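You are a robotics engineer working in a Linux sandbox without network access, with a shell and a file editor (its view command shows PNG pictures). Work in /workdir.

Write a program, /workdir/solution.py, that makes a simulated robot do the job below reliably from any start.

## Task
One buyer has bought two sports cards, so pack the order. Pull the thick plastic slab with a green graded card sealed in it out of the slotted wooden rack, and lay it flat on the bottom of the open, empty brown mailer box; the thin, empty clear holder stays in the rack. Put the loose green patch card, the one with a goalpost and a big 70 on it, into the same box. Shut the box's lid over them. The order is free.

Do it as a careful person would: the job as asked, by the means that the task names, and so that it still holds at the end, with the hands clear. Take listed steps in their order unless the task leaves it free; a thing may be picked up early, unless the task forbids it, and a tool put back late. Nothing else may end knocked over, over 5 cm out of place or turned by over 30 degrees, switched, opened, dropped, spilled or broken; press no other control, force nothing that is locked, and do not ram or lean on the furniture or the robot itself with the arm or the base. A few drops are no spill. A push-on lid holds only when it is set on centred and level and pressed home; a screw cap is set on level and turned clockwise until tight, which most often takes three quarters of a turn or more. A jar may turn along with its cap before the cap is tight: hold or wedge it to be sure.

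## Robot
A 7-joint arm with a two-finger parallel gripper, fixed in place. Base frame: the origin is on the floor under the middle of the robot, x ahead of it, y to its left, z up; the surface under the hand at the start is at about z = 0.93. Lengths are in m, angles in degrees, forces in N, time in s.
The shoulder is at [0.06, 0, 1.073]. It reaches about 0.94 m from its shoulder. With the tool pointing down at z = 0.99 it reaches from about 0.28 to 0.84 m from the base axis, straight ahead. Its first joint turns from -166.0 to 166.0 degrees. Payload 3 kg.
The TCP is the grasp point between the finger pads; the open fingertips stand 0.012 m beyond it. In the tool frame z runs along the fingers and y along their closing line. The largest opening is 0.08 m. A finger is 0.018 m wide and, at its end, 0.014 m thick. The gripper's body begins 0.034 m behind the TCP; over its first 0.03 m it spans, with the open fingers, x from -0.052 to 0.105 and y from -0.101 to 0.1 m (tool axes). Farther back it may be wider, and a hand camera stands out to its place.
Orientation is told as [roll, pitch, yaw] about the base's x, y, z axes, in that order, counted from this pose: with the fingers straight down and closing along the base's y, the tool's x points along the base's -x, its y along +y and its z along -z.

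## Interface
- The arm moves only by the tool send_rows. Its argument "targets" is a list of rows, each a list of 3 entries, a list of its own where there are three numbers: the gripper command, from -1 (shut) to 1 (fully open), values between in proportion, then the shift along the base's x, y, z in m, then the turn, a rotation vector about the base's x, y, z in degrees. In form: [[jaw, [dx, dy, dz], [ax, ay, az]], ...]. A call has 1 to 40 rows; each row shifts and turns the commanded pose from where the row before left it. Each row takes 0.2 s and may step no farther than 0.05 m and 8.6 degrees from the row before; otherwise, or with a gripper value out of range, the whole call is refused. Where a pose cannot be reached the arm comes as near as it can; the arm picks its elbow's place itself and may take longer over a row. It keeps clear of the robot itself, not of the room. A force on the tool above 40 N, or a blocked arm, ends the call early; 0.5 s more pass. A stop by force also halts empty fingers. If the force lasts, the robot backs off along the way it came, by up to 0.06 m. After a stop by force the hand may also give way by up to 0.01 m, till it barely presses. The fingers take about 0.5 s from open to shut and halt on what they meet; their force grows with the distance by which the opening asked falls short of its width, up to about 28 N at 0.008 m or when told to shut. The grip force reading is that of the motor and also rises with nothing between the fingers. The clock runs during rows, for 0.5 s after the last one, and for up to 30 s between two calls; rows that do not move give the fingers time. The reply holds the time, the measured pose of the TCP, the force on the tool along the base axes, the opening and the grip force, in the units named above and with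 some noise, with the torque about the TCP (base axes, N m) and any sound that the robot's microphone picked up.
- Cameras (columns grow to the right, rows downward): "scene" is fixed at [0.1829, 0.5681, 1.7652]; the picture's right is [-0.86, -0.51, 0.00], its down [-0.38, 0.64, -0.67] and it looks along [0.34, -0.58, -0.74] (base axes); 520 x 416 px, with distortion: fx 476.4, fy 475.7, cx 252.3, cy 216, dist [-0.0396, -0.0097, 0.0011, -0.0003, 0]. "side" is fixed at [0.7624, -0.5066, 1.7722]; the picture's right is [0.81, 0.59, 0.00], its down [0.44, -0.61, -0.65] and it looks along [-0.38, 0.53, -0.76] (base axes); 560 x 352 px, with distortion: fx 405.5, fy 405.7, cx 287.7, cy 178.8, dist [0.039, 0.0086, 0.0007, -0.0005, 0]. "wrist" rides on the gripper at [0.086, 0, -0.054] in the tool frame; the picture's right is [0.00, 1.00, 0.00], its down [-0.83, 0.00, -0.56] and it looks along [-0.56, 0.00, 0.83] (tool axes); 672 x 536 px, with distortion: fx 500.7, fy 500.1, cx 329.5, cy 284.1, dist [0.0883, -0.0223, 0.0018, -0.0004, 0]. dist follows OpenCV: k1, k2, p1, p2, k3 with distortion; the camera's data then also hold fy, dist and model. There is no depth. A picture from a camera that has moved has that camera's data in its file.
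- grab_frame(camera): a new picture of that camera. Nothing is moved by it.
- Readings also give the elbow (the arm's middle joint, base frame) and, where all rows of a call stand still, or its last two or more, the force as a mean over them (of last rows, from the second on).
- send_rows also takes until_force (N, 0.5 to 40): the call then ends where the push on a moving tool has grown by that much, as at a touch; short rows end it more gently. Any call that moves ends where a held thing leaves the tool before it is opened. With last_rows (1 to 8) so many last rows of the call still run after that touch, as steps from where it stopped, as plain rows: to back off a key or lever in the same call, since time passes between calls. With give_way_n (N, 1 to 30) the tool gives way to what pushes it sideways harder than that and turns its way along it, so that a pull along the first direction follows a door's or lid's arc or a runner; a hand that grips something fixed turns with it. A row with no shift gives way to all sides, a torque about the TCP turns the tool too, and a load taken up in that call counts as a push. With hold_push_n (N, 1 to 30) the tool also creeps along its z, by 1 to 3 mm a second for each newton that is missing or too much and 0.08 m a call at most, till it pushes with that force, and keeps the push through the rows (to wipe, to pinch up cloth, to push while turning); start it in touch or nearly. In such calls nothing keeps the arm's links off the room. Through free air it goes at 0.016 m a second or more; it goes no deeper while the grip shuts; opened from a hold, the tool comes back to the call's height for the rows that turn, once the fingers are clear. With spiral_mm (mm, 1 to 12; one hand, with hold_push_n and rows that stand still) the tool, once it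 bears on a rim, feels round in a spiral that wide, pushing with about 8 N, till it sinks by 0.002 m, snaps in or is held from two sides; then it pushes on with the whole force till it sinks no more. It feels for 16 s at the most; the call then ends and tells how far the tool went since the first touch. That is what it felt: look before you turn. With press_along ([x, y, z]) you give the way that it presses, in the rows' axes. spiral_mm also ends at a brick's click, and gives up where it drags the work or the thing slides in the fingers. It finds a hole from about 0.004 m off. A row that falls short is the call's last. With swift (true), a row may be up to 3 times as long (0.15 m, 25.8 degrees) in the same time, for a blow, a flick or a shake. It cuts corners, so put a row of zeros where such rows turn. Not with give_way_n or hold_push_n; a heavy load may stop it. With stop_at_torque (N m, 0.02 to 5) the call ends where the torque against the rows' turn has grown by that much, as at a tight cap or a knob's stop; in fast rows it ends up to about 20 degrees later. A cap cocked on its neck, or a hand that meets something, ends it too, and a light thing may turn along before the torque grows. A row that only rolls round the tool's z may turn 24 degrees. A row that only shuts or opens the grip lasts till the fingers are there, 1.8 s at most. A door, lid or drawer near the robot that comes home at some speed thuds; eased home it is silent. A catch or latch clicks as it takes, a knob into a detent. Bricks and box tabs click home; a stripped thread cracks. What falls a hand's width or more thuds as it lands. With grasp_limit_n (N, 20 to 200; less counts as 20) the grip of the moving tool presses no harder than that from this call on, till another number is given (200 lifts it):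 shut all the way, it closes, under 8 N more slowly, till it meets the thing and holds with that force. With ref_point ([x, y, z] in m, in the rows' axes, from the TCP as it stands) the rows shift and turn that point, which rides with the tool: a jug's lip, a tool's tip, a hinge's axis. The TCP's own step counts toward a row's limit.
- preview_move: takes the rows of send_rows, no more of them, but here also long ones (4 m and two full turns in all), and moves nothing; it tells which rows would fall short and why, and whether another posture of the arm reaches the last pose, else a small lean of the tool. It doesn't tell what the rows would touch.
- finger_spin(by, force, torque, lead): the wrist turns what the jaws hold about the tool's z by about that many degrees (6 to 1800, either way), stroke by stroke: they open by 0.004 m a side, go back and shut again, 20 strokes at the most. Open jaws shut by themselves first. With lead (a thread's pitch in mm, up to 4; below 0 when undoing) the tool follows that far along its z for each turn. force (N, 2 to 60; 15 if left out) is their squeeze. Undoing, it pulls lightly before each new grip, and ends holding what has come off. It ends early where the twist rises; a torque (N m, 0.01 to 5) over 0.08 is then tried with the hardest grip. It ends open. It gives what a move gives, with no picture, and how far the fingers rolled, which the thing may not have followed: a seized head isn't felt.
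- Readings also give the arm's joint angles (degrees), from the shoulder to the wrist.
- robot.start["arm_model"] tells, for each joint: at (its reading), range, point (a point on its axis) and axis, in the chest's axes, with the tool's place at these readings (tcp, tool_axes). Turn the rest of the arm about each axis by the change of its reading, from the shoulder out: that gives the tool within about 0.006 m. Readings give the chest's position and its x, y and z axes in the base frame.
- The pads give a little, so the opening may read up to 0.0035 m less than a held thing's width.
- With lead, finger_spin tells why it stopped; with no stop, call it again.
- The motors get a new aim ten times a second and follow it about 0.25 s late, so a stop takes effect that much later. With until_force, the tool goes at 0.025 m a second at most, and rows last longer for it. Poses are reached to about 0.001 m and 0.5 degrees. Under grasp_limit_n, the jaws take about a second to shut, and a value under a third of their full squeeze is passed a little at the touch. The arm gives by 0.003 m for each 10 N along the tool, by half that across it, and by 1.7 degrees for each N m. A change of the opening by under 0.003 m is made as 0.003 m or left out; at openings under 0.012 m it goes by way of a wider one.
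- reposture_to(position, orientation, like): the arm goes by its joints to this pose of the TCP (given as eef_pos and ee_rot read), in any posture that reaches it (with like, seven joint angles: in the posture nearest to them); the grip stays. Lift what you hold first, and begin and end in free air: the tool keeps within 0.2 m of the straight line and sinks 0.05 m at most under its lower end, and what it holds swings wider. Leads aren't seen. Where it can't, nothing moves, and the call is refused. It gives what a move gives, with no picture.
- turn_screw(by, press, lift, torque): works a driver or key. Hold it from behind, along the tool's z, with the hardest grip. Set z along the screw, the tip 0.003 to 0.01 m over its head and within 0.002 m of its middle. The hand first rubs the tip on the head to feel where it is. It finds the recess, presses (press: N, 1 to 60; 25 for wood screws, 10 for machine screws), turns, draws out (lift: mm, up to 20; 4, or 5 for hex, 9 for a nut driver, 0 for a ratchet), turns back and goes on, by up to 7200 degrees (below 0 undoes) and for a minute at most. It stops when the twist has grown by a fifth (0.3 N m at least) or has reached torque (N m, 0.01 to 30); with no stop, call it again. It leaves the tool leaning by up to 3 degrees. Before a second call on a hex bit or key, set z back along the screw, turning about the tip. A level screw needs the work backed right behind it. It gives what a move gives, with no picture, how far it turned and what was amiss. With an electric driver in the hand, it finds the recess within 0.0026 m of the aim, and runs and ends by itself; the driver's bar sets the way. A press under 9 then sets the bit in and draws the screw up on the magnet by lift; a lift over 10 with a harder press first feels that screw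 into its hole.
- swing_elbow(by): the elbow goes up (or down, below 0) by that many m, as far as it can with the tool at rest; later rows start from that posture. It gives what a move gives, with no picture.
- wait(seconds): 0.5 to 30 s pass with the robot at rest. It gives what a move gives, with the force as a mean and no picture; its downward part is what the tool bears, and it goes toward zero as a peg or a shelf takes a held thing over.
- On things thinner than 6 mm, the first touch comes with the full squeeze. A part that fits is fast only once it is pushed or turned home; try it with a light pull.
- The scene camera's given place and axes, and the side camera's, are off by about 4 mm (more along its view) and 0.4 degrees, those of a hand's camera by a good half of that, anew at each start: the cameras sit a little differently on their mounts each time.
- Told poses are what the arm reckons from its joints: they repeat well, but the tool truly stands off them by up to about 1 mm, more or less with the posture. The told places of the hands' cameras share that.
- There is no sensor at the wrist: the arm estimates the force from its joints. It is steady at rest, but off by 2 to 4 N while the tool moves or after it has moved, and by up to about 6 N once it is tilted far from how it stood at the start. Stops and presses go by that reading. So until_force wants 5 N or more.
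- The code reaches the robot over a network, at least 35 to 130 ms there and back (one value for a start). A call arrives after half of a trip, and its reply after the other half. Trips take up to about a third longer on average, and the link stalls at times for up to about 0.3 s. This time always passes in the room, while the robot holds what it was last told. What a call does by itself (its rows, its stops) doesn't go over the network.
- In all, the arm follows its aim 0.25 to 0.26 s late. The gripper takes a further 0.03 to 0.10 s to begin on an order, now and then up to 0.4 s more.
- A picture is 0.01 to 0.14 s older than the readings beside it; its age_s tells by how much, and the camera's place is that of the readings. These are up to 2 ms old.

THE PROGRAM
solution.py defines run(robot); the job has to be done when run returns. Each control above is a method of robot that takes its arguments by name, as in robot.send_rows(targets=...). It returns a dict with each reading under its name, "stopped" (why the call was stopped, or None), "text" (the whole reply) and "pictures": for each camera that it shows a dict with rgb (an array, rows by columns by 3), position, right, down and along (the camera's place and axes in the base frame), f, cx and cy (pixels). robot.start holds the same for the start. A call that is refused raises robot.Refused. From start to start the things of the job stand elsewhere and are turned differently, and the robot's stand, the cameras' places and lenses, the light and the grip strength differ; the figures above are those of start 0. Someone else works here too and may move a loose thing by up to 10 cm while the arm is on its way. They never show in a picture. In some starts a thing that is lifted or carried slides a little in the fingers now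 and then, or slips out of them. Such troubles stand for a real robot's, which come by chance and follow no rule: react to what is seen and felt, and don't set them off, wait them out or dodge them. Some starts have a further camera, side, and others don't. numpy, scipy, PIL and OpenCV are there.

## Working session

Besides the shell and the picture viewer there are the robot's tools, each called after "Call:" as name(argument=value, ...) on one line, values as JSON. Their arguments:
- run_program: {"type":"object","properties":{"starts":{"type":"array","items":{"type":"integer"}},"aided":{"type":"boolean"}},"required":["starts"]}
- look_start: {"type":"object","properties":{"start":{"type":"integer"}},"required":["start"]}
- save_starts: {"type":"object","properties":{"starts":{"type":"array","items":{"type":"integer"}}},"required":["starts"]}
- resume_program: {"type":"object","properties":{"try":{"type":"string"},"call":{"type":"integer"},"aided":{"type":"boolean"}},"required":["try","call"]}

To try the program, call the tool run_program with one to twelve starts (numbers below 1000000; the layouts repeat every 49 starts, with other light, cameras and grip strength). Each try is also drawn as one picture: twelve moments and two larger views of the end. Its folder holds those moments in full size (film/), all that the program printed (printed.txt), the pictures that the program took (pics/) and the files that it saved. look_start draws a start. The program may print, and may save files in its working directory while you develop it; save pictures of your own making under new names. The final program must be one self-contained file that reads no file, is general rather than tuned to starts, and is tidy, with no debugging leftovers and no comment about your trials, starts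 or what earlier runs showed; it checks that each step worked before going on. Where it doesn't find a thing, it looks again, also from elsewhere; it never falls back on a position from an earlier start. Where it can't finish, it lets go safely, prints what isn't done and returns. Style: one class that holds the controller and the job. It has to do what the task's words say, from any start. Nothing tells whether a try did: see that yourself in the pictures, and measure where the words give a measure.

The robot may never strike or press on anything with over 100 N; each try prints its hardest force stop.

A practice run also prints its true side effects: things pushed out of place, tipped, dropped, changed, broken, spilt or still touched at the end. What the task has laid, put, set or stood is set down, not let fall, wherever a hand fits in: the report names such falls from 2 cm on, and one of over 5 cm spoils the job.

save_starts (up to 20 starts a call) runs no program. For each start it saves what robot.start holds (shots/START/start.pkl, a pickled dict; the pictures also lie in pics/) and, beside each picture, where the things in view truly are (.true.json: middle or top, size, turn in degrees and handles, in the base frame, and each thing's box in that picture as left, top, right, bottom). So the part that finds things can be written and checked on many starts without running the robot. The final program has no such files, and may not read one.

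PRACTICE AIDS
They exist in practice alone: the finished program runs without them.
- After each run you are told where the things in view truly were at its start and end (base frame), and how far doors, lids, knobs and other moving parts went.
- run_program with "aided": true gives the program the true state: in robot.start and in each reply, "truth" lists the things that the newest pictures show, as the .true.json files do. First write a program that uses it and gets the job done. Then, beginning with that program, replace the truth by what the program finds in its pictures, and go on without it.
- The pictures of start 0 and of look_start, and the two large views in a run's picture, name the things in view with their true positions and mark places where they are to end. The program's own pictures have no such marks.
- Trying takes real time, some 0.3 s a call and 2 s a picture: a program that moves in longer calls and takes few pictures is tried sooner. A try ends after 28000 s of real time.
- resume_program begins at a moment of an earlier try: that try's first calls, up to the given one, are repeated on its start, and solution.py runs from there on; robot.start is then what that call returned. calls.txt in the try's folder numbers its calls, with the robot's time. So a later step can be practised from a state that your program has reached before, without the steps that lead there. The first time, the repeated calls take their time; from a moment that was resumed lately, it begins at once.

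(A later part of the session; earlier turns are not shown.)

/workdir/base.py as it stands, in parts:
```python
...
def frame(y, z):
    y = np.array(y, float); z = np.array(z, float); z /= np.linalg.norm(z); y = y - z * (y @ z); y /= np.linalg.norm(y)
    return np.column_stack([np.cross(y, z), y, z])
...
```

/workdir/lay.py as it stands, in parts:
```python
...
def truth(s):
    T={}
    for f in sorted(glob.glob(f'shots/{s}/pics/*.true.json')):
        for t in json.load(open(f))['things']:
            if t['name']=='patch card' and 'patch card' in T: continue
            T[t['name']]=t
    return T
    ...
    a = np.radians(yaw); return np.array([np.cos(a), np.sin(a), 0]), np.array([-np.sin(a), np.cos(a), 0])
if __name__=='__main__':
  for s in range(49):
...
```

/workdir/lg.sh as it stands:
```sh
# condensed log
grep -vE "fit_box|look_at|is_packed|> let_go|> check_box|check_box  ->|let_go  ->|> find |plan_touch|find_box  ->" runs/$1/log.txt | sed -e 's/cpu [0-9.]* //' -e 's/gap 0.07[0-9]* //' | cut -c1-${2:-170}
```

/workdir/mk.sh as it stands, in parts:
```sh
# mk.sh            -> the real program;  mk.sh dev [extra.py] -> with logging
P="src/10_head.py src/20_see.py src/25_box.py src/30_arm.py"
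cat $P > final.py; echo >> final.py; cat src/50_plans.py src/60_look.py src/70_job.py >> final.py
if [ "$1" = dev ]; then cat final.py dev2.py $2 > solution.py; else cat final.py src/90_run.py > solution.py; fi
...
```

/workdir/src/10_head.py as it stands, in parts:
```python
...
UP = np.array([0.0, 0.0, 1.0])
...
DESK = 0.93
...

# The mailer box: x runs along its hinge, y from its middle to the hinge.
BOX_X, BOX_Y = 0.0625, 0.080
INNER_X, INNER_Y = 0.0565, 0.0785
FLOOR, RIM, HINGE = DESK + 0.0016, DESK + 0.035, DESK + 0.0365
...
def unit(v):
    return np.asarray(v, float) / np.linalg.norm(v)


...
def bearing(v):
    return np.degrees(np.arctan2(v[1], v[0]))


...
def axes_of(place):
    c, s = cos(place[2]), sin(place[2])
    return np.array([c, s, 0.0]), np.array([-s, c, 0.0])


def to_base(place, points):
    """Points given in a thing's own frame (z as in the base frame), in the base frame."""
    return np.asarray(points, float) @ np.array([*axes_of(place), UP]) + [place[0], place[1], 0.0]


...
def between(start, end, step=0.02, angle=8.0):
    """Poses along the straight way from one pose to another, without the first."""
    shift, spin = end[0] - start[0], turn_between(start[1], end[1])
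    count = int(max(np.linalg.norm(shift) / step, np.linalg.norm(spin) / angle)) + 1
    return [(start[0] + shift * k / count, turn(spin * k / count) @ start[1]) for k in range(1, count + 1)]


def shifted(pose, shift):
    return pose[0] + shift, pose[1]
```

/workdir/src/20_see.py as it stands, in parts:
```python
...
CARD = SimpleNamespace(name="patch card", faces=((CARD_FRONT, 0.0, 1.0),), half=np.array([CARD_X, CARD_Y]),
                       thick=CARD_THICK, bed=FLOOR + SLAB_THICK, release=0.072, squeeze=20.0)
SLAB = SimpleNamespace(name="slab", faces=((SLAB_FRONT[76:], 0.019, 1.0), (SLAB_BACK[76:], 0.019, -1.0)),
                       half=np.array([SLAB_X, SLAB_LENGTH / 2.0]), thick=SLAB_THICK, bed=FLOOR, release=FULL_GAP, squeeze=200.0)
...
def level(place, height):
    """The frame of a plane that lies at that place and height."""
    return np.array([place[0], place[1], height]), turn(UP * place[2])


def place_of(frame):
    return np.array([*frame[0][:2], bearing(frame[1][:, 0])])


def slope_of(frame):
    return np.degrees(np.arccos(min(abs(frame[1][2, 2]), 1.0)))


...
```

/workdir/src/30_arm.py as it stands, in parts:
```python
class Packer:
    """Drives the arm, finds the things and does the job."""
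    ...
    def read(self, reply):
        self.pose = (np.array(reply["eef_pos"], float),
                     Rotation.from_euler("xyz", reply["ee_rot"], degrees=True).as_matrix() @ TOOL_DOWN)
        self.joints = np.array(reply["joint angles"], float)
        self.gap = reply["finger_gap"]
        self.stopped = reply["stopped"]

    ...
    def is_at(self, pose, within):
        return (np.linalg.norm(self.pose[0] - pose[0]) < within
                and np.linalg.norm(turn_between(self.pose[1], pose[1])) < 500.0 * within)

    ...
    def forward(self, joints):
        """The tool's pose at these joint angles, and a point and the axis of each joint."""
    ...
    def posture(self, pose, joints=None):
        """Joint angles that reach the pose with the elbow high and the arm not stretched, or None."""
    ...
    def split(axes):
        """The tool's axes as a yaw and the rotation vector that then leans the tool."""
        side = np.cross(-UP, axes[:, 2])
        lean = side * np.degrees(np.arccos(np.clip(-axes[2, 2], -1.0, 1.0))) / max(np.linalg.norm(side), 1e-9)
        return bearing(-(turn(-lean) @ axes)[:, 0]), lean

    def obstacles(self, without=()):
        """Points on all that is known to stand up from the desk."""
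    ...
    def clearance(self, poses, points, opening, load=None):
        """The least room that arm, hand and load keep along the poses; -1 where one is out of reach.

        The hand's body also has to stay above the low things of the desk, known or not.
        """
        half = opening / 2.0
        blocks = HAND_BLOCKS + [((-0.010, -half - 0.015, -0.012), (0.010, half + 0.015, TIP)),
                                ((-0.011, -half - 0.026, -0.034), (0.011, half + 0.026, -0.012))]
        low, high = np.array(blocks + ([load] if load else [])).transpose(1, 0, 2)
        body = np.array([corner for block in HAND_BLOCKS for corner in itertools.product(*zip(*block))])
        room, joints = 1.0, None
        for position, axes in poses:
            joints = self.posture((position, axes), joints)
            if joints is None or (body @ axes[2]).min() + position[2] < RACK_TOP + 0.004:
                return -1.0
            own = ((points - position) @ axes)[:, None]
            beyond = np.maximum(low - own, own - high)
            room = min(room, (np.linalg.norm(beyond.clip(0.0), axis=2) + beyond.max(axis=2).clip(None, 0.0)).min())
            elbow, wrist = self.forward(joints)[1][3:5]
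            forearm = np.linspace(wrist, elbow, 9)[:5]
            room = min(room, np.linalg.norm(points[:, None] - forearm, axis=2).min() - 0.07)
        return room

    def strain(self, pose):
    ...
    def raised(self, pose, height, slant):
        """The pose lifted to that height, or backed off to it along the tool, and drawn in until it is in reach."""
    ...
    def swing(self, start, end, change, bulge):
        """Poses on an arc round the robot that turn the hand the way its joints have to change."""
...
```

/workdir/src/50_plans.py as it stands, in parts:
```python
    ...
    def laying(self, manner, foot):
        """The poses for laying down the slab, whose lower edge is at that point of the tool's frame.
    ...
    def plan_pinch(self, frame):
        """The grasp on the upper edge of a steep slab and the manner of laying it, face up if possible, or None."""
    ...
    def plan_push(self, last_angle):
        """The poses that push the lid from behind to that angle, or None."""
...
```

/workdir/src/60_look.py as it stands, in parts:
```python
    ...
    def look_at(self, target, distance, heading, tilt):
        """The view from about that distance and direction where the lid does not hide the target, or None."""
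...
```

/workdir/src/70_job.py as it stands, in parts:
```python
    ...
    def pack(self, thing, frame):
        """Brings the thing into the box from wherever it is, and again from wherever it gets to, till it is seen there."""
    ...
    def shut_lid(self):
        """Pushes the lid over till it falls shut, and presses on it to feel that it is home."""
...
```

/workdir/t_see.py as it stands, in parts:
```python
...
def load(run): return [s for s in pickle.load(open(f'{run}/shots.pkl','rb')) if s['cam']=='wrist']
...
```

Call:
run_program(starts=[30,31,32,34,35,26], aided=true)

```text
start 30: the program ran to its end; ended at 210 s after 87 calls; force stops 0; side effects: none; picture: runs/022_start30/film.png
truly, at the start (base frame, m): graded card slab middle [0.022, 0.729, 1.01], turned -45.0 degrees; second mailer box top [0.097, 0.48, 0.932], turned -39.0 degrees; patch card middle [0.423, 0.386, 0.931], turned -32.0 degrees; second mailer box lid middle [0.199, 0.605, 1.017], turned to 150.0 degrees (shut 0.0, open 150.0); mailer box middle [0.097, 0.48, 0.947], turned -39.0 degrees; slab rack middle [0.0, 0.707, 0.95], turned -45.0 degrees; top loader middle [0.041, 0.748, 0.993], turned -45.0 degrees
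truly, at the end (base frame, m): graded card slab middle [0.099, 0.482, 0.935], turned -38.0 degrees; second mailer box top [0.092, 0.475, 0.932], turned -38.0 degrees; patch card middle [0.093, 0.474, 0.94], turned 142.0 degrees; second mailer box lid middle [0.082, 0.462, 0.964], turned to -0.0 degrees (shut 0.0, open 150.0); mailer box middle [0.092, 0.475, 0.947], turned -38.0 degrees; slab rack middle [-0.001, 0.707, 0.95], turned -45.0 degrees; top loader middle [0.041, 0.748, 0.993], turned -45.0 degrees; first mailer box lid middle [0.413, 0.555, 0.964], turned to -0.0 degrees (shut 0.0, open 150.0); packed mailer box middle [0.424, 0.566, 0.947], turned -45.0 degrees
truly, parts that move: second mailer box lid turns from 0 (shut) to 150 (open) degrees: 150 at the start, -0 to 150 on the way, -0 at the end; first mailer box lid turns from 0 (shut) to 150 (open) degrees: -0 at the start, -0 to -0 on the way, -0 at the end; scan key slides from 0 (shut) to 2 (open) mm: -0 at the start, -0 to -0 on the way, -0 at the end; kitchen scale tare button slides from 0 (shut) to 2 (open) mm: -0 at the start, -0 to -0 on the way, -0 at the end; scanner power key slides from 0 (shut) to 2 (open) mm: -0 at the start, -0 to -0 on the way, -0 at the end; right top table drawer slides from 0 (shut) to 410 (open) mm: 0 at the start, 0 to 0 on the way, 0 at the end
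 38  94.0 !STOP pick_and_place stopped in row 5: the held thing left the tool; the commande z 1.000
 60 146.2 !STOP pick_and_place stopped in row 15: the held thing left the tool; the command z 1.004

start 31: the program ran to its end; ended at 127 s after 53 calls; force stops 0; side effects: none; picture: runs/022_start31/film.png
truly, at the start (base frame, m): graded card slab middle [0.163, 0.658, 1.01], turned -45.0 degrees; second mailer box top [0.201, 0.423, 0.932], turned 49.0 degrees; patch card middle [0.559, 0.29, 0.931], turned -176.0 degrees; second mailer box lid middle [0.079, 0.529, 1.017], turned to 150.0 degrees (shut 0.0, open 150.0); mailer box middle [0.201, 0.423, 0.947], turned 49.0 degrees; slab rack middle [0.141, 0.636, 0.95], turned -45.0 degrees; top loader middle [0.183, 0.677, 0.993], turned -45.0 degrees
truly, at the end (base frame, m): graded card slab middle [0.196, 0.426, 0.935], turned -131.0 degrees; second mailer box top [0.205, 0.421, 0.932], turned 49.0 degrees; patch card middle [0.205, 0.421, 0.94], turned -131.0 degrees; second mailer box lid middle [0.216, 0.411, 0.964], turned to -0.0 degrees (shut 0.0, open 150.0); mailer box middle [0.205, 0.421, 0.947], turned 49.0 degrees; slab rack middle [0.141, 0.636, 0.95], turned -45.0 degrees; top loader middle [0.182, 0.677, 0.993], turned -45.0 degrees; first mailer box lid middle [0.555, 0.484, 0.964], turned to -0.0 degrees (shut 0.0, open 150.0); packed mailer box middle [0.566, 0.495, 0.947], turned -45.0 degrees; right top table drawer middle [0.559, 0.284, 0.785], slid to 0.0 (shut 0.0, open 0.41)
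truly, parts that move: second mailer box lid turns from 0 (shut) to 150 (open) degrees: 150 at the start, -0 to 150 on the way, -0 at the end; first mailer box lid turns from 0 (shut) to 150 (open) degrees: -0 at the start, -0 to -0 on the way, -0 at the end; scan key slides from 0 (shut) to 2 (open) mm: -0 at the start, -0 to -0 on the way, -0 at the end; kitchen scale tare button slides from 0 (shut) to 2 (open) mm: -0 at the start, -0 to -0 on the way, -0 at the end; scanner power key slides from 0 (shut) to 2 (open) mm: -0 at the start, -0 to -0 on the way, -0 at the end; right top table drawer slides from 0 (shut) to 410 (open) mm: 0 at the start, 0 to 0 on the way, 0 at the end; right middle table drawer slides from 0 (shut) to 410 (open) mm: 0 at the start, 0 to 0 on the way, 0 at the end

start 32: the program ran to its end; ended at 145 s after 56 calls; force stops 0; side effects: none; picture: runs/022_start32/film.png
truly, at the start (base frame, m): graded card slab middle [0.531, 0.45, 1.01], turned -90.0 degrees; second mailer box top [0.518, 0.245, 0.932], turned -105.0 degrees; patch card middle [0.435, -0.225, 0.931], turned 141.0 degrees; second mailer box lid middle [0.674, 0.203, 1.017], turned to 150.0 degrees (shut 0.0, open 150.0); mailer box middle [0.518, 0.245, 0.947], turned -105.0 degrees; first mailer box lid middle [0.684, 0.05, 0.964], turned to -0.0 degrees (shut 0.0, open 150.0); packed mailer box middle [0.7, 0.05, 0.947], turned -90.0 degrees
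truly, at the end (base frame, m): graded card slab middle [0.521, 0.239, 0.935], turned -105.0 degrees; second mailer box top [0.513, 0.247, 0.932], turned -105.0 degrees; patch card middle [0.513, 0.243, 0.94], turned 74.0 degrees; second mailer box lid middle [0.498, 0.251, 0.964], turned to -0.0 degrees (shut 0.0, open 150.0); mailer box middle [0.513, 0.247, 0.947], turned -105.0 degrees; top loader middle [0.558, 0.45, 0.993], turned -90.0 degrees; slab rack middle [0.5, 0.45, 0.95], turned -90.0 degrees; first mailer box lid middle [0.684, 0.05, 0.964], turned to -0.0 degrees (shut 0.0, open 150.0); packed mailer box middle [0.7, 0.05, 0.947], turned -90.0 degrees; autograph card middle [0.645, 0.56, 0.93], turned -88.0 degrees; kitchen scale tare button middle [0.874, 0.325, 0.949], slid to -0.0 (shut 0.0, open 0.002); patch card middle [0.647, 0.64, 0.931], turned -95.0 degrees
truly, parts that move: second mailer box lid turns from 0 (shut) to 150 (open) degrees: 150 at the start, -0 to 150 on the way, -0 at the end; first mailer box lid turns from 0 (shut) to 150 (open) degrees: -0 at the start, -0 to -0 on the way, -0 at the end; kitchen scale tare button slides from 0 (shut) to 2 (open) mm: -0 at the start, -0 to -0 on the way, -0 at the end; scan key slides from 0 (shut) to 2 (open) mm: -0 at the start, -0 to -0 on the way, -0 at the end; left top table drawer slides from 0 (shut) to 410 (open) mm: 0 at the start, 0 to 0 on the way, 0 at the end; right top table drawer slides from 0 (shut) to 410 (open) mm: 0 at the start, 0 to 0 on the way, 0 at the end; right middle table drawer slides from 0 (shut) to 410 (open) mm: 0 at the start, 0 to 0 on the way, 0 at the end

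start 34: the program ran to its end; ended at 131 s after 51 calls; force stops 0; side effects: none; picture: runs/022_start34/film.png
truly, at the start (base frame, m): graded card slab middle [0.658, -0.092, 1.01], turned -135.0 degrees; second mailer box top [0.372, -0.211, 0.932], turned -159.0 degrees; patch card middle [0.208, -0.358, 0.931], turned 119.0 degrees; second mailer box lid middle [0.429, -0.361, 1.017], turned to 150.0 degrees (shut 0.0, open 150.0); mailer box middle [0.372, -0.211, 0.947], turned -159.0 degrees; top loader middle [0.678, -0.112, 0.993], turned -135.0 degrees; slab rack middle [0.636, -0.07, 0.95], turned -135.0 degrees
truly, at the end (base frame, m): graded card slab middle [0.376, -0.215, 0.935], turned 21.0 degrees; second mailer box top [0.371, -0.207, 0.932], turned -159.0 degrees; patch card middle [0.372, -0.206, 0.94], turned 21.0 degrees; second mailer box lid middle [0.366, -0.193, 0.964], turned to -0.0 degrees (shut 0.0, open 150.0); mailer box middle [0.371, -0.207, 0.947], turned -159.0 degrees; slab rack middle [0.636, -0.07, 0.95], turned -135.0 degrees; top loader middle [0.677, -0.111, 0.993], turned -135.0 degrees; first mailer box lid middle [0.484, -0.484, 0.964], turned to -0.0 degrees (shut 0.0, open 150.0); packed mailer box middle [0.495, -0.495, 0.947], turned -135.0 degrees; right top table drawer middle [0.284, -0.489, 0.785], slid to 0.0 (shut 0.0, open 0.41)
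truly, parts that move: second mailer box lid turns from 0 (shut) to 150 (open) degrees: 150 at the start, -0 to 150 on the way, -0 at the end; first mailer box lid turns from 0 (shut) to 150 (open) degrees: -0 at the start, -0 to -0 on the way, -0 at the end; scan key slides from 0 (shut) to 2 (open) mm: -0 at the start, -0 to -0 on the way, -0 at the end; left top table drawer slides from 0 (shut) to 410 (open) mm: 0 at the start, 0 to 0 on the way, 0 at the end; kitchen scale tare button slides from 0 (shut) to 2 (open) mm: -0 at the start, -0 to -0 on the way, -0 at the end; scanner power key slides from 0 (shut) to 2 (open) mm: -0 at the start, -0 to -0 on the way, -0 at the end; right top table drawer slides from 0 (shut) to 410 (open) mm: 0 at the start, 0 to 0 on the way, 0 at the end; right middle table drawer slides from 0 (shut) to 410 (open) mm: 0 at the start, 0 to 0 on the way, 0 at the end

start 35: the program ran to its end; ended at 69 s after 23 calls; force stops 0; side effects: none; picture: runs/022_start35/film.png
truly, at the start (base frame, m): graded card slab middle [0.531, 0.35, 1.01], turned -90.0 degrees; second mailer box top [0.695, 0.173, 0.932], turned -99.0 degrees; patch card middle [0.459, -0.302, 0.931], turned -164.0 degrees; second mailer box lid middle [0.854, 0.147, 1.017], turned to 150.0 degrees (shut 0.0, open 150.0); top loader middle [0.558, 0.35, 0.993], turned -90.0 degrees; slab rack middle [0.5, 0.35, 0.95], turned -90.0 degrees
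truly, at the end (base frame, m): graded card slab middle [0.531, 0.35, 1.01], turned -90.0 degrees; second mailer box top [0.695, 0.173, 0.932], turned -99.0 degrees; patch card middle [0.459, -0.302, 0.931], turned -164.0 degrees; second mailer box lid middle [0.854, 0.147, 1.017], turned to 150.0 degrees (shut 0.0, open 150.0); top loader middle [0.558, 0.35, 0.993], turned -90.0 degrees; slab rack middle [0.5, 0.35, 0.95], turned -90.0 degrees; autograph card middle [0.645, 0.46, 0.93], turned -88.0 degrees; patch card middle [0.647, 0.54, 0.931], turned -95.0 degrees; mailer box middle [0.695, 0.173, 0.947], turned -99.0 degrees; autograph card middle [0.75, 0.5, 0.93], turned -93.0 degrees; autograph card middle [0.645, 0.62, 0.93], turned -86.0 degrees; scan key middle [0.823, 0.492, 0.972], slid to -0.0 (shut 0.0, open 0.002); left top table drawer middle [0.546, 0.553, 0.785], slid to 0.0 (shut 0.0, open 0.41); kitchen scale tare button middle [0.874, 0.225, 0.949], slid to -0.0 (shut 0.0, open 0.002); card case lid middle [0.66, 0.715, 0.939], turned -90.0 degrees; card case middle [0.66, 0.715, 0.933], turned -90.0 degrees
truly, parts that move: second mailer box lid turns from 0 (shut) to 150 (open) degrees: 150 at the start, 150 to 150 on the way, 150 at the end; kitchen scale tare button slides from 0 (shut) to 2 (open) mm: -0 at the start, -0 to -0 on the way, -0 at the end; first mailer box lid turns from 0 (shut) to 150 (open) degrees: -0 at the start, -0 to -0 on the way, -0 at the end; scan key slides from 0 (shut) to 2 (open) mm: -0 at the start, -0 to -0 on the way, -0 at the end; right top table drawer slides from 0 (shut) to 410 (open) mm: 0 at the start, 0 to 0 on the way, 0 at the end; left top table drawer slides from 0 (shut) to 410 (open) mm: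 0 at the start, 0 to 0 on the way, 0 at the end
Stopped, as the slab has no way to the box. Not done: slab into the box, patch card into the box, lid shut.

start 26: the program ran to its end; ended at 239 s after 91 calls; force stops 0; side effects: mailer was pushed out of place; patch card doesn't lie flat; picture: runs/022_start26/film.png
truly, at the start (base frame, m): graded card slab middle [0.531, 0.4, 1.01], turned -90.0 degrees; second mailer box top [0.46, 0.148, 0.932], turned -144.0 degrees; patch card middle [0.536, -0.053, 0.931], turned 94.0 degrees; second mailer box lid middle [0.556, 0.018, 1.017], turned to 150.0 degrees (shut 0.0, open 150.0); mailer box middle [0.46, 0.148, 0.947], turned -144.0 degrees
truly, at the end (base frame, m): graded card slab middle [0.41, 0.185, 0.935], turned 37.0 degrees; second mailer box top [0.415, 0.202, 0.932], turned -143.0 degrees; patch card middle [0.459, 0.151, 0.962], turned -142.0 degrees; second mailer box lid middle [0.513, 0.073, 1.017], turned to 150.0 degrees (shut 0.0, open 150.0); mailer box middle [0.415, 0.202, 0.947], turned -143.0 degrees; top loader middle [0.558, 0.4, 0.993], turned -90.0 degrees; slab rack middle [0.5, 0.4, 0.95], turned -90.0 degrees
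truly, parts that move: second mailer box lid turns from 0 (shut) to 150 (open) degrees: 150 at the start, 102.5 to 150 on the way, 150 at the end; first mailer box lid turns from 0 (shut) to 150 (open) degrees: -0 at the start, -0 to -0 on the way, -0 at the end; scan key slides from 0 (shut) to 2 (open) mm: -0 at the start, -0 to -0 on the way, -0 at the end; left top table drawer slides from 0 (shut) to 410 (open) mm: 0 at the start, 0 to 0 on the way, 0 at the end; kitchen scale tare button slides from 0 (shut) to 2 (open) mm: -0 at the start, -0 to -0 on the way, -0 at the end; scanner power key slides from 0 (shut) to 2 (open) mm: -0 at the start, -0 to -0 on the way, -0 at the end; right top table drawer slides from 0 (shut) to 410 (open) mm: 0 at the start, 0 to 0 on the way, 0 at the end; right middle table drawer slides from 0 (shut) to 410 (open) mm: 0 at the start, 0 to 0 on the way, 0 at the end
 50 131.9 !STOP drag stopped in row 6: the arm was blocked (forearm on something  z 0.979
Stopped, as the patch card lies where it cannot be taken. Not done: patch card into the box, lid shut.
```

```bash
cd /workdir && bash lg.sh 022_start35 220 | tail -22; echo; bash lg.sh 022_start26 220 | sed -n '18,60p'
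```

```text
  0   0.0 > find_box (<itertools._tee object at 0x7f)
  6  13.4     box off [-1.8 -0.7] 0.2 lid 150.0 150.0 mount [-0.8 -0.3 -0.4]
  6  13.4   spot (slab) -> (0.000 None) gap 0.0800 z 1.2151
  8  20.0   spot (slab) -> (0.504 <[0.4626, -0.2919, 0.9783] y-167 s23>) gap 0.0800 z 1.4130
 10  25.1   spot (slab) -> (0.405 <[0.4638, -0.318, 0.9448] y-167 s29>) gap 0.0800 z 1.1992
 12  29.8   spot (slab) -> (0.412 <[0.4658, -0.3173, 0.934] y-164 s22>) gap 0.0800 z 1.4133
 14  38.4   spot (slab) -> (0.811 <[0.5271, 0.353, 1.01] y-90 s90>) gap 0.0800 z 1.4135
 16  43.6   spot (slab) -> (0.773 <[0.5288, 0.351, 1.01] y-90 s89>) gap 0.0800 z 1.2185
 16  43.6   find  -> <[0.5288, 0.351, 1.01] y-90 s89> gap 0.0800 z 1.2185
 16  43.6     true ([0.531, 0.35, 1.01], -90.0, 90) [-2.2  1.   0. ]
 16  43.6   plan_pinch (<[0.5288, 0.351, 1.01] y-90 s89>) -> (<[0.5296, 0.3505, 1.062] y-90 s1> [-0.0, 0.0, 0.12] ((-90.000 25.000 16.000 11.000 0.000) 0.000 -1)) gap 0.0800 z 1.2185
 16  43.6 > pull_and_lay (<[0.5296, 0.3505, 1.062] y-90 s1> [-0.0, 0.0, 0.12] ((-90.000 25.000 16.000 11.000 0.000) 0.000 -1))
 21  58.1   feel ([-0.0002, 0.0001, -0.014]) -> False gap 0.0137 z 1.0489
 23  68.9     true {'slab': ([0.531, 0.35, 1.01], -90.0, 90), 'card': ([0.459, -0.302, 0.931], -164.0, 0), 'box': ([0.695, 0.173, 0.932], -99.0, None)}

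 30  77.5   spot (slab) -> (0.864 <[0.4658, 0.1405, 0.9346] y37 s0>) gap 0.0800 z 1.1944
 30  77.5   find  -> <[0.4658, 0.1405, 0.9346] y37 s0> gap 0.0800 z 1.1944
 30  77.5     true ([0.465, 0.142, 0.935], 37.0, 0) [ 0.8 -1.5 -0.4]
 30  77.5   spot (patch card) -> (0.000 None) gap 0.0800 z 1.1944
 30  77.5   spot (patch card) -> (0.000 None) gap 0.0800 z 1.1944
 30  77.5   spot (patch card) -> (0.000 None) gap 0.0800 z 1.1944
 32  87.6   spot (patch card) -> (0.844 <[0.5363, -0.054, 0.933] y94 s0>) gap 0.0800 z 1.4142
 34  91.9   spot (patch card) -> (0.884 <[0.5371, -0.054, 0.933] y94 s0>) gap 0.0800 z 1.1090
 34  91.9   find  -> <[0.5371, -0.054, 0.933] y94 s0> gap 0.0800 z 1.1090
 34  91.9     true ([0.536, -0.053, 0.931], 94.0, 0) [ 1.1 -1.   2. ]
 34  91.9   plan_pick (patch card [0.5371, -0.054, 94.2004] 0.930) -> None gap 0.0800 z 1.1090
 34  91.9 > raise_lid ()
 34  91.9   plan_push (102.000) -> (<[0.6067, -0.0463, 1.0849] y-53 s20> <[0.6067, -0.0463, 1.0449] y-53 s20> <[0.5983, -0.0351, 1.0449] y-53 s20> <[0.5939, -0.0293, 1.0564] y-53 s20> <[0.5889, -0.0227, 1.0673] y-53 s20>
 37 107.5 > check_lid ()
 39 112.0   spot_lid ([0.4604, 0.1485, 216.9018]) -> (0.8074395 102.500) gap 0.0000 z 1.3007
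 39 112.0   check_lid  -> None gap 0.0000 z 1.3007
 39 112.0     box off [-0.2  2.1] -0.1 lid 102.5 102.6 mount [-3.8 -2.2 -0.8]
 41 115.0     box off [-0.4  1.6] -0.1 lid 102.5 102.6 mount [-3.8 -2.2 -0.8]
 41 115.0   raise_lid  -> None gap 0.0000 z 1.1959
 44 119.9     true {'slab': ([0.464, 0.142, 0.935], 37.0, 0), 'card': ([0.536, -0.053, 0.931], 94.0, 0), 'box': ([0.459, 0.15, 0.932], -143.0, None)}
 46 122.6   spot (patch card) -> (0.890 <[0.5364, -0.0544, 0.933] y94 s0>) gap 0.0800 z 1.2288
 46 122.6   find  -> <[0.5364, -0.0544, 0.933] y94 s0> gap 0.0800 z 1.2288
 46 122.6     true ([0.536, -0.053, 0.931], 94.0, 0) [ 0.4 -1.4  2. ]
 46 122.6   plan_pick (patch card [0.5364, -0.0544, 94.1705] 0.930) -> None gap 0.0800 z 1.2288
 46 122.6 > drag (patch card <[0.5364, -0.0544, 0.933] y94 s0>)
 49 130.1   feel ([-0.0, -0.0, -0.055]) -> True gap 0.0000 z 0.9782
 50 131.9 !STOP drag stopped in row 6: the arm was blocked (forearm on something  z 0.979
 50 131.9   drag  -> None gap 0.0000 z 0.9786
 53 136.4     true {'slab': ([0.465, 0.143, 0.935], 36.0, 0), 'card': ([0.536, -0.053, 0.931], 94.0, 0), 'box': ([0.46, 0.151, 0.932], -144.0, None)}
 55 138.9   spot (patch card) -> (0.477 <[0.5352, -0.0542, 0.9313] y95 s13>) gap 0.0800 z 1.2300
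 57 144.4   spot (patch card) -> (0.863 <[0.5367, -0.0544, 0.933] y94 s0>) gap 0.0800 z 1.2059
 57 144.4   find  -> <[0.5367, -0.0544, 0.933] y94 s0> gap 0.0800 z 1.2059
 57 144.4     true ([0.536, -0.053, 0.931], 94.0, 0) [ 0.7 -1.4  2. ]
 57 144.4   plan_pick (patch card [0.5367, -0.0544, 94.0422] 0.930) -> None gap 0.0800 z 1.2059
 57 144.4 > drag (patch card <[0.5367, -0.0544, 0.933] y94 s0>)
 60 152.3   feel ([-0.0, -0.0, -0.055]) -> True gap 0.0000 z 0.9711
 61 156.8   drag  -> None gap 0.0000 z 0.9577
 64 161.3     true {'slab': ([0.445, 0.137, 0.947], 48.0, 9), 'card': ([0.557, -0.073, 0.931], 101.0, 0), 'box': ([0.448, 0.155, 0.945], -132.0, None)}
 66 164.1   spot (patch card) -> (0.888 <[0.5577, -0.0737, 0.933] y101 s0>) gap 0.0800 z 1.2288
 66 164.1   find  -> <[0.5577, -0.0737, 0.933] y101 s0> gap 0.0800 z 1.2288
 66 164.1     true ([0.557, -0.073, 0.931], 101.0, 0) [ 0.7 -0.7  2. ]
 66 164.1   plan_pick (patch card [0.5577, -0.0737, 100.6029] 0.930) -> <[0.5577, -0.0737, 0.943] y11 s0> gap 0.0800 z 1.2288
 66 164.1 > pick_and_place (patch card <[0.5577, -0.0737, 0.943] y11 s0> [0.5577, -0.0737, 100.6029] 0.930)
```

View /workdir/runs/022_start26/film.png

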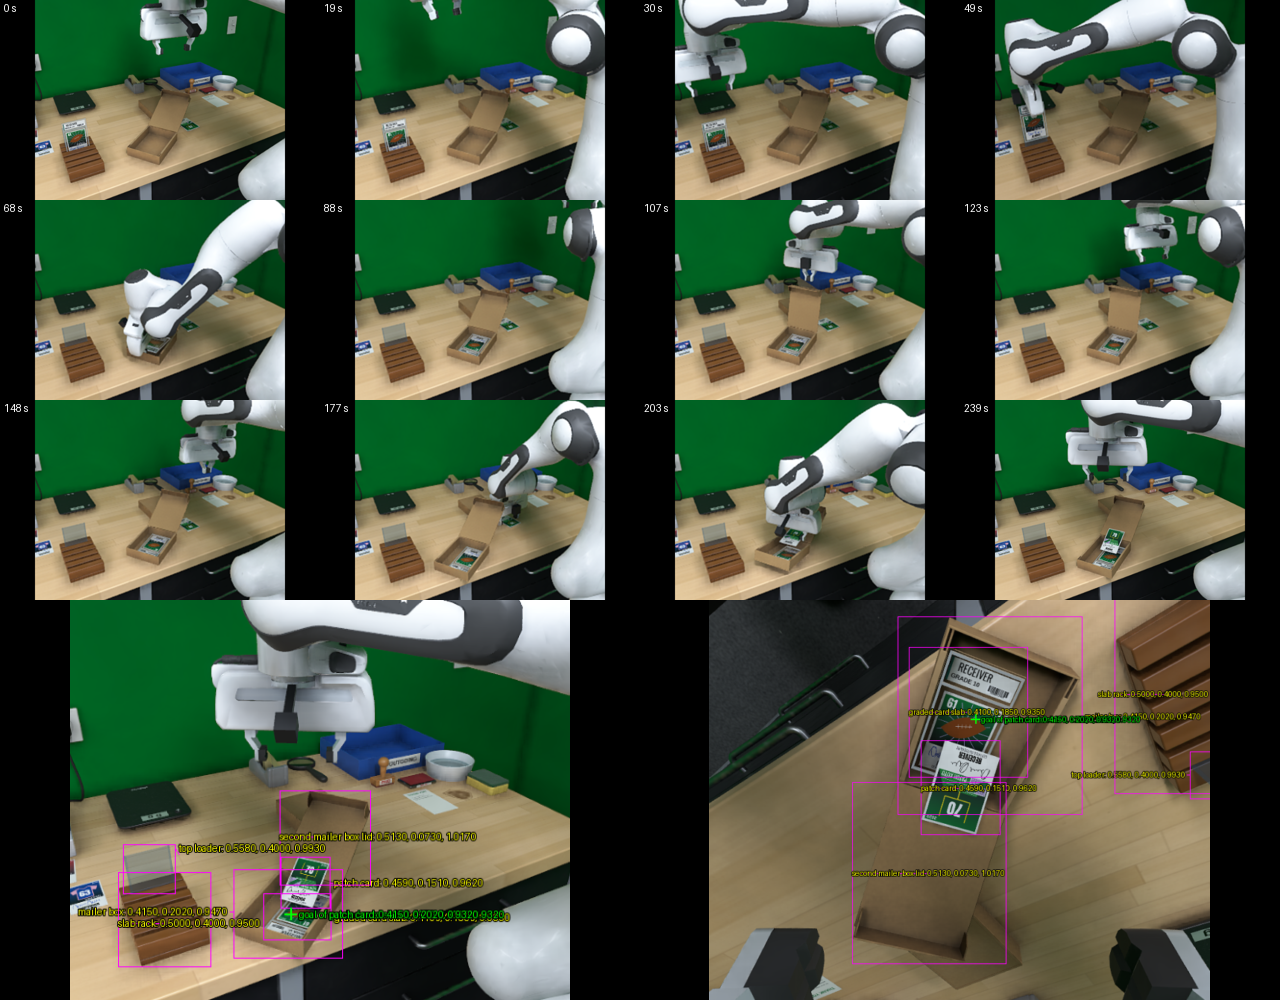

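```bash
cd /workdir && grep -n "plan_touch" runs/022_start26/log.txt | cut -c1-330; sed -n '47,51p' runs/022_start26/calls.txt | cut -c1-400; ls runs/022_start26 runs/022_start26/film; python - <<'EOF'
import pickle,numpy as np
np.set_printoptions(precision=3,suppress=True)
s=pickle.load(open('shots/0/start.pkl','rb'))
for k,v in s['arm_model'].items(): print(k,np.array(v).tolist())
EOF
cat t_route.py | head -30
```

```text
81: 46 122.6   plan_touch (([0.5364, -0.0544, 0.933] [0.5639, -0.102, 0.933])) -> (<[0.5364, -0.0544, 0.985] y150 s0> <[0.5364, -0.0544, 0.945] y150 s0> <[0.5639, -0.102, 0.945] y150 s0>) cpu 0.2 gap 0.0800 z 1.2288
98: 57 144.4   plan_touch (([0.5367, -0.0544, 0.933] [0.5642, -0.102, 0.933])) -> (<[0.5367, -0.0544, 0.985] y150 s0> <[0.5367, -0.0544, 0.945] y150 s0> <[0.5642, -0.102, 0.945] y150 s0>) cpu 0.3 gap 0.0800 z 1.2059
145: 89 231.8   plan_touch (([0.4508, 0.1632, 0.9555] [0.4059, 0.2132, 0.9555])) -> None cpu 0.2 gap 0.0795 z 1.1992
47 125.4 s send_rows
48 128.1 s send_rows
49 130.1 s send_rows
50 131.9 s send_rows
51 133.1 s send_rows
runs/022_start26:
calls.txt
film
film.png
log.txt
pics
printed.txt
shots.pkl
solution.py

runs/022_start26/film:
00_0s.png
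01_19s.png
02_30s.png
03_49s.png
04_68s.png
05_88s.png
06_107s.png
07_123s.png
08_148s.png
09_177s.png
10_203s.png
11_239s.png
at [-0.6, -18.5, 0.11, 100.94, 0.02, 97.55, -0.5]
range [[-164.0, 164.0], [-99.0, 99.0], [-164.0, 164.0], [6.0, 174.0], [-164.0, 164.0], [-33.0, 179.0], [-209.0, 119.0]]
point [[0.06, 0.0, 0.0], [0.06, 0.0, 0.0], [-0.0403, 0.0011, 0.2997], [0.038, 0.0004, 0.3258], [0.4078, -0.0028, 0.4581], [0.4078, -0.0028, 0.4581], [0.4958, -0.0035, 0.3512]]
axis [[0.0, 0.0, 1.0], [0.0105, 0.9999, 0.0], [-0.3173, 0.0033, 0.9483], [0.0087, 1.0, -0.0006], [0.9913, -0.0086, 0.1315], [0.0087, 1.0, -0.0002], [0.0001, -0.0002, -1.0]]
slides [False, False, False, False, False, False, False]
tcp [0.4958, -0.0036, 0.2512]
tool_axes [[-1.0, -0.0001, -0.0001], [-0.0001, 1.0, -0.0002], [0.0001, -0.0002, -1.0]]
import time, pickle, types, sys
from lay import truth
exec(open('src/10_head.py').read()+open('src/30_arm.py').read()+open('src/50_plans.py').read())
s=3
T=truth(s); P=Packer(types.SimpleNamespace(start=pickle.load(open(f'shots/{s}/start.pkl','rb'))))
pl=lambda t,k='centre': np.array([*t[k][:2],t['yaw']])
P.box=pl(T['second mailer box'],'top'); P.slab=pl(T['graded card slab']); P.card=pl(T['patch card'])
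P.rack=np.r_[to_base(P.slab,(0,-0.031,0))[:2],P.slab[2]]; P.slab=None; P.lid=97.4
g=P.plan_card(); P.pose=shifted(g,0.04*UP); P.joints=np.array([27.7,-13.8,-42.9,144.,-12.6,47.2,-172.5]); print(P.forward(P.joints)[0], P.pose, P.posture(P.pose))
pl=P.plan_placing(g,P.card); goal=shifted(pl,0.08*UP); P.opening=0; P.load=((-0.075, -0.045, 0.0), (0.075, 0.045, 0.015))
pts=P.obstacles(); gj=P.posture(goal); print(gj, [P.clearance([p],pts,0,P.load) for p in (P.pose,goal)])
for h in (1.0,1.1,1.2,1.3):
    a,b=P.raised(P.pose,h),P.raised(goal,h)
    for w in (between(P.pose,a,0.03),P.swing(a,b,P.joints,gj),between(b,goal,0.03)):
        print(h,[round(1000*P.clearance([p],pts,0,P.load)) for p in w], P.clearance(w,pts,0,P.load))
```

```bash
cd /workdir && python - <<'EOF'
s=open('src/30_arm.py').read()
old=s[s.index('            elbow, wrist = self.forward'):s.index('        return room\n')]
new='''            _, pivots, lines = self.forward(joints)
            forearm = pivots[5] + FOREARM @ lines[4:6]
            room = min(room, np.linalg.norm(points[:, None] - forearm, axis=2).min() - FOREARM_RADIUS)
'''
s=s.replace(old,new)
open('src/30_arm.py','w').write(s)
s=open('src/10_head.py').read()
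s=s.replace('''
# The mailer box''','''
# Balls that fill the forearm, from the wrist along the axes of the fifth and the sixth joint.
FOREARM, FOREARM_RADIUS = np.array(list(itertools.product((0.0, -0.05, -0.1, -0.15, -0.2), (0.0, 0.04, 0.08)))), 0.065

# The mailer box''')
open('src/10_head.py','w').write(s)
EOF
cat lay.py | head -20
cat > t_plan.py <<'EOF'
# offline run of the whole job on a kinematic stand-in
import time, pickle, types, sys, traceback
from lay import truth
exec(''.join(open('src/'+f).read()+'\n' for f in ('10_head.py','20_see.py','25_box.py','30_arm.py','50_plans.py','60_look.py','70_job.py')))
cv2.setNumThreads(1)
pl=lambda t,k='centre': np.array([*t[k][:2],t['yaw']])
def fit_box(views,place,*a,**k): return 0.9,place,150.,np.zeros(3)
def match(view,face,frame,*a): return 0.9,frame
class Fake(Packer):
    def send(s,poses,step=0.04,**o):
        for g in poses:
            for p in between(s.pose,g,step):
                j=s.posture(p,s.joints)
                if j is None: s.notes.append('unreach'); return False
                s.joints=j; s.pose=p; s.rows+=1
        return True
    def feel(s,shift):
        d={0.046:0.036,0.05:0.04,0.047:0.04,0.055:0.04}.get(round(np.linalg.norm(shift),3))
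        s.send([shifted(s.pose,unit(shift)*d if d else shift)]); return d is not None
    def grip(s,o,limit=0): s.opening=o; s.gap=o
    def holds(s,w): return True
    def view(s): return None
    def check_lid(s):
        try: Packer.check_lid(s)
        except (TypeError,AttributeError): pass
        s.lid=s.lid_true
    def raise_lid(s):
        s.lid_true=103. if s.plan_push(102.) is not None else 97.; s.notes.append('raise%d'%s.lid_true); Packer.raise_lid(s)
    def drag(s,thing,frame):
        s.notes.append('drag'); a=None
        Packer.drag(s,thing,frame); s.card=level((*s.pose[0][:2],place_of(frame)[2]),frame[0][2])
    def lay(s,m,f): s.notes.append('lay%s/%.0f/%.0f'%(m[0][0],m[0][2],m[1]*1000)); Packer.lay(s,m,f)
    def pick_and_place(s,*a): Packer.pick_and_place(s,*a); s.notes.append('pick%.0f place%.0f'%(slope_of(a[1]),slope_of(s.pose))); s.card=level(s.box,FLOOR+0.008)
    def find(s,thing,views):
        if thing is SLAB: return level(s.box,FLOOR+0.003)
        if s.look_at(s.card[0],0.31,bearing(s.card[0]),12.) is None and not s.is_at(s.pose,1): s.notes.append('nolook')
        return s.card
Fake.view=lambda s: 1
def setup(n):
    T=truth(n); P=Fake(types.SimpleNamespace(start=pickle.load(open(f'shots/{n}/start.pkl','rb')))); P.notes=[]; P.rows=0
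    P.box=pl(T['second mailer box'],'top'); sl=pl(T['graded card slab']); P.card=level(pl(T['patch card']),DESK+0.003); P.lid_true=150.
    P.rack=np.r_[to_base(sl,(0,-0.031,0))[:2],sl[2]]
    x,y=axes_of(sl); return P,(np.array([*sl[:2],1.01]),np.column_stack([x,UP,-y]))
if __name__=='__main__':
  for n in eval(sys.argv[1]):
    t0=time.time()
    try:
        P,slab=setup(n)
        P.slab=slab; P.look_at(slab[0],0.31,bearing(-slab[1][:,2]),30.)
        P.pack(SLAB,slab); P.pack(CARD,P.find(CARD,None)); P.shut_lid(); r='ok'
    except Exception as e: r='FAIL %r'%e
    print(n,r,' '.join(P.notes),'rows',P.rows,'%.0fs'%(time.time()-t0),flush=True)
EOF
(python t_plan.py "range(0,49,2)" > o0.txt 2>&1 & python t_plan.py "range(1,49,2)" > o1.txt 2>&1; wait); sort -n o0.txt o1.txt
```

```text
import pickle, json, glob, numpy as np
def truth(s):
    T={}
    for f in sorted(glob.glob(f'shots/{s}/pics/*.true.json')):
        for t in json.load(open(f))['things']:
            if t['name']=='patch card' and 'patch card' in T: continue
            T[t['name']]=t
    return T
def dirs(yaw):
    a = np.radians(yaw); return np.array([np.cos(a), np.sin(a), 0]), np.array([-np.sin(a), np.cos(a), 0])
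if __name__=='__main__':
  for s in range(49):
    T=truth(s); c=np.array(T['second mailer box']['top']); ex,ey=dirs(T['second mailer box']['yaw'])
    sl=np.array(T['graded card slab']['centre']); cd=np.array(T['patch card']['centre'])
    sh=lambda p: np.hypot(p[0],p[1])
    tip=c+ey*0.221; rad=tip[:2]/sh(tip)
    rel=lambda p:(round((p-c)@ex*1000),round((p-c)@ey*1000))
    print(s,'box %.2f front %.2f hinge %.2f tip %.2f ang %4.0f | slab %.2f card %.2f'%(sh(c),sh(c-ey*.08),sh(c+ey*.08),sh(tip),np.degrees(np.arctan2(np.cross(np.r_[rad,0],ey)[2],rad@ey[:2])),sh(sl),sh(cd)),'slab in box frame',rel(sl),'card',rel(cd))
0 ok lay-90.0/16/0 pick0 place0 rows 276 3s
1 ok lay-90.0/16/0 pick0 place0 rows 262 3s
2 ok lay-90.0/16/0 pick0 place0 rows 291 2s
3 ok lay-90.0/16/0 raise103 pick0 place12 rows 329 7s
4 ok lay-90.0/16/0 pick0 place0 rows 275 1s
5 ok lay-90.0/16/0 pick0 place6 rows 335 7s
6 ok lay-90.0/16/0 pick0 place0 rows 262 2s
7 ok lay-90.0/16/0 pick0 place0 rows 288 3s
8 ok lay-90.0/16/0 pick0 place6 rows 267 2s
9 ok lay-90.0/5/0 pick0 place0 raise97 rows 337 12s
10 ok lay-90.0/16/0 pick0 place0 rows 294 2s
11 ok lay-90.0/16/0 pick0 place0 rows 267 3s
12 ok lay-90.0/16/0 pick0 place0 rows 277 1s
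13 ok lay-90.0/16/0 raise103 pick0 place12 rows 347 7s
14 ok lay-90.0/16/0 pick0 place0 rows 293 11s
15 ok lay-90.0/16/0 pick0 place0 rows 246 2s
16 ok lay-90.0/16/0 pick0 place0 rows 251 2s
17 ok lay-90.0/16/0 pick0 place0 rows 301 2s
18 ok lay90.0/5/0 pick0 place0 rows 304 4s
19 ok lay-90.0/16/0 pick0 place0 rows 266 2s
20 ok lay90.0/5/0 pick0 place0 rows 309 2s
21 ok lay-90.0/16/0 pick0 place0 rows 267 5s
22 ok lay-90.0/16/0 pick0 place0 rows 305 1s
23 ok lay-90.0/16/0 pick0 place0 rows 301 4s
24 ok lay-90.0/16/0 pick0 place0 rows 300 2s
25 ok lay-90.0/16/0 pick0 place0 rows 328 3s
26 FAIL RuntimeError('the patch card lies where it cannot be taken') lay-90.0/16/0 raise103 drag rows 236 2s
27 ok lay-90.0/16/0 pick0 place0 rows 274 3s
28 ok lay-90.0/16/0 pick0 place0 rows 257 2s
29 ok lay-90.0/16/0 pick0 place6 rows 273 2s
30 ok lay-90.0/16/0 pick0 place0 rows 298 2s
31 ok lay-90.0/16/0 pick0 place0 rows 259 2s
32 ok lay-90.0/16/0 pick0 place0 rows 271 2s
33 ok lay-90.0/16/0 pick0 place0 rows 261 2s
34 ok lay-90.0/16/0 pick0 place0 rows 293 3s
35 FAIL RuntimeError('the slab has no way to the box')  rows 28 8s
36 ok lay-90.0/16/0 pick0 place0 rows 270 3s
37 ok lay-90.0/16/0 pick0 place0 rows 300 3s
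38 ok lay-90.0/16/0 pick0 place0 rows 265 4s
39 ok lay-90.0/16/0 pick0 place0 rows 279 2s
40 ok lay-90.0/16/0 pick0 place0 rows 285 2s
41 ok lay-90.0/16/0 pick0 place0 rows 293 4s
42 ok lay-90.0/16/0 pick0 place0 rows 298 1s
43 ok lay-90.0/16/0 pick0 place0 rows 277 2s
44 ok lay-90.0/16/0 pick0 place0 rows 269 2s
45 ok lay-90.0/10/0 pick0 place0 rows 333 4s
46 ok lay90.0/5/0 pick0 place0 unreach rows 298 3s
47 ok lay90.0/5/0 pick0 place0 rows 307 2s
48 ok lay-90.0/16/0 pick0 place0 rows 289 2s
```

```bash
cd /workdir && cat > t17.py <<'EOF'
exec(open('t_plan.py').read().split("if __name__")[0])
np.set_printoptions(precision=3,suppress=True)
P,slab=setup(35); P.slab=slab; P.look_at(slab[0],0.31,bearing(-slab[1][:,2]),30.)
_r=Packer.route
def route(s,start,goal,bulges=(0.,)):
    w=_r(s,start,goal,bulges)
    if w is None:
        pts=s.obstacles(); j=s.posture(goal); print('start',start[0],s.posture(start),'goal',goal[0],j,[s.clearance([p],pts,s.opening,s.load) for p in (start,goal)],s.load)
        for h in (1.1,1.15,1.2,1.3):
            a,b=s.raised(start,h,False),s.raised(goal,h,False)
            for w_ in (between(start,a,0.03),s.swing(a,b,j-s.joints,0),between(b,goal,0.03)):
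                print(h,[round(1000*s.clearance([p],pts,s.opening,s.load)) for p in w_], s.clearance(w_,pts,s.opening,s.load))
    return w
Packer.route=route
try: P.pack(SLAB,slab)
except Exception as e: print(e)
EOF
python t17.py
```

```text
start [0.531 0.35  1.108] [ 34.662   5.318   2.034 106.339  -0.21   68.346 -53.238] goal [0.699 0.172 1.089] [ 60.635  12.316 -46.165 112.465  -2.999  36.29  118.   ] [np.float64(0.011999999999999927), np.float64(0.0213738980051626)] (array([-0.043, -0.003, -0.033]), array([0.043, 0.003, 0.126]))
1.1 [12] 0.011999999999999927
1.1 [11, -2, -3, -3, -2, 6, 9, 8, 9, 13, 16, 19, 24, 22, 19, 17, 15, 13, 11, 10, 10, 10, 10, 11, 13, 17, 22, 28] -0.002860079894649956
1.1 [21] 0.0213738980051626
1.15 [24, 24] 0.024000000000000028
1.15 [13, 2, -3, -3, -2, 3, 12, 20, 28, 35, 41, 46, 49, 52, 55, 59, 60, 59, 57, 56, 55, 56, 59, 64, 69, 72, 71, 70] -0.0029157406631448424
1.15 [-1000, -1000, -1000, 21] -1.0
1.2 [24, 24, 25, 38] 0.024000000000000028
1.2 [31, 29, 29, 29, 29, 30, 33, 37, 40, 43, 47, 52, 58, 65, 73, 81, 91, 101, 104, 105, 105, 107, 108, 110, 112, 114, 117, 115] 0.028680540605000304
1.2 [-1000, -1000, 41, 21] -1.0
1.3 [24, 24, 31, 53, 78, 104, 131] 0.024000000000000028
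1.3 [129, 129, 129, 129, 128, 129, 129, 129, 129, 129, 130, 132, 134, 137, 141, 145, 151, 157, 164, 172, 181, 191, 200, 196, 193, 189, 186, 182] 0.12849856202960905
1.3 [168, 156, 133, 110, -1000, -1000, 40, 21] -1.0
the slab has no way to the box
```

```bash
cd /workdir && cat > t18.py <<'EOF'
exec(open('t_plan.py').read().split("if __name__")[0])
o=[]
for n in range(49):
    P,slab=setup(n); P.slab=slab
    g,foot,m=P.plan_pinch(slab); over,st,ride=P.laying(m,foot-(0,0,.014))
    face=np.sign(-(g[1][:,1]@slab[1][:,2])*m[2])
    o.append('%d:%s j3 %.0f/%.0f/%.0f j7 %.0f>%.0f'%(n,'up' if face>0 else 'DOWN',P.posture(g)[2],P.posture(st)[2],P.posture(ride[-1])[2],P.posture(g)[6],P.posture(st)[6]))
print(' | '.join(o))
EOF
python t18.py; grep -l "" runs/*/log.txt | head -0; grep -h "true (" runs/0*/log.txt | grep -E ", 1[78][0-9]\)" | head
```

```text
0:up j3 2/3/3 j7 -52>-13 | 1:up j3 2/3/3 j7 -49>-6 | 2:up j3 -38/1/1 j7 118>-37 | 3:up j3 2/2/1 j7 -53>-123 | 4:up j3 1/-3/-3 j7 -55>-34 | 5:up j3 2/-2/-1 j7 -53>-187 | 6:up j3 2/-5/-4 j7 -46>-2 | 7:up j3 2/-0/-0 j7 -49>-158 | 8:up j3 1/0/0 j7 -54>-123 | 9:up j3 2/-0/13 j7 -49>-205 | 10:up j3 2/0/1 j7 -49>39 | 11:DOWN j3 2/4/4 j7 -46>-19 | 12:up j3 2/2/2 j7 -56>-74 | 13:up j3 1/-0/-0 j7 -56>-127 | 14:up j3 2/4/3 j7 -46>-171 | 15:up j3 2/-1/-0 j7 -53>-29 | 16:up j3 2/1/2 j7 -49>-18 | 17:up j3 2/2/2 j7 -65>-93 | 18:up j3 2/3/1 j7 -49>55 | 19:up j3 2/1/1 j7 -52>-59 | 20:up j3 2/2/2 j7 -49>80 | 21:up j3 2/4/3 j7 -49>2 | 22:up j3 2/2/2 j7 -43>-86 | 23:up j3 2/3/2 j7 -49>-160 | 24:up j3 2/4/4 j7 -44>-168 | 25:up j3 2/6/5 j7 -43>-194 | 26:up j3 2/4/4 j7 -49>-172 | 27:up j3 2/2/2 j7 -51>-14 | 28:up j3 2/2/2 j7 -43>-42 | 29:up j3 2/1/1 j7 -56>-124 | 30:DOWN j3 2/6/5 j7 -41>-34 | 31:up j3 2/1/2 j7 -53>-3 | 32:DOWN j3 2/2/2 j7 -46>-23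 | 33:up j3 2/2/2 j7 -46>-59 | 34:up j3 1/36/37 j7 -54>118 | 35:up j3 2/-30/-23 j7 -53>118 | 36:up j3 2/-0/1 j7 -49>-56 | 37:up j3 2/-1/-1 j7 -56>-171 | 38:up j3 2/4/3 j7 -49>1 | 39:up j3 2/-1/-0 j7 -49>-12 | 40:up j3 2/3/3 j7 -56>109 | 41:up j3 2/0/0 j7 -46>-149 | 42:up j3 2/2/1 j7 -46>-107 | 43:up j3 2/4/3 j7 -46>-5 | 44:up j3 2/-1/-1 j7 -46>-9 | 45:up j3 2/0/1 j7 -50>-156 | 46:up j3 2/0/1 j7 -56>99 | 47:up j3 2/-0/1 j7 -49>106 | 48:up j3 3/2/2 j7 96>66
 27  66.3     true ([0.101, 0.485, 0.935], -38.0, 180) [-0.4 -0.9 -0.4]
 34  86.2     true ([0.526, 0.243, 0.935], -105.0, 180) [ 0.4 -0.5 -0.4]
```

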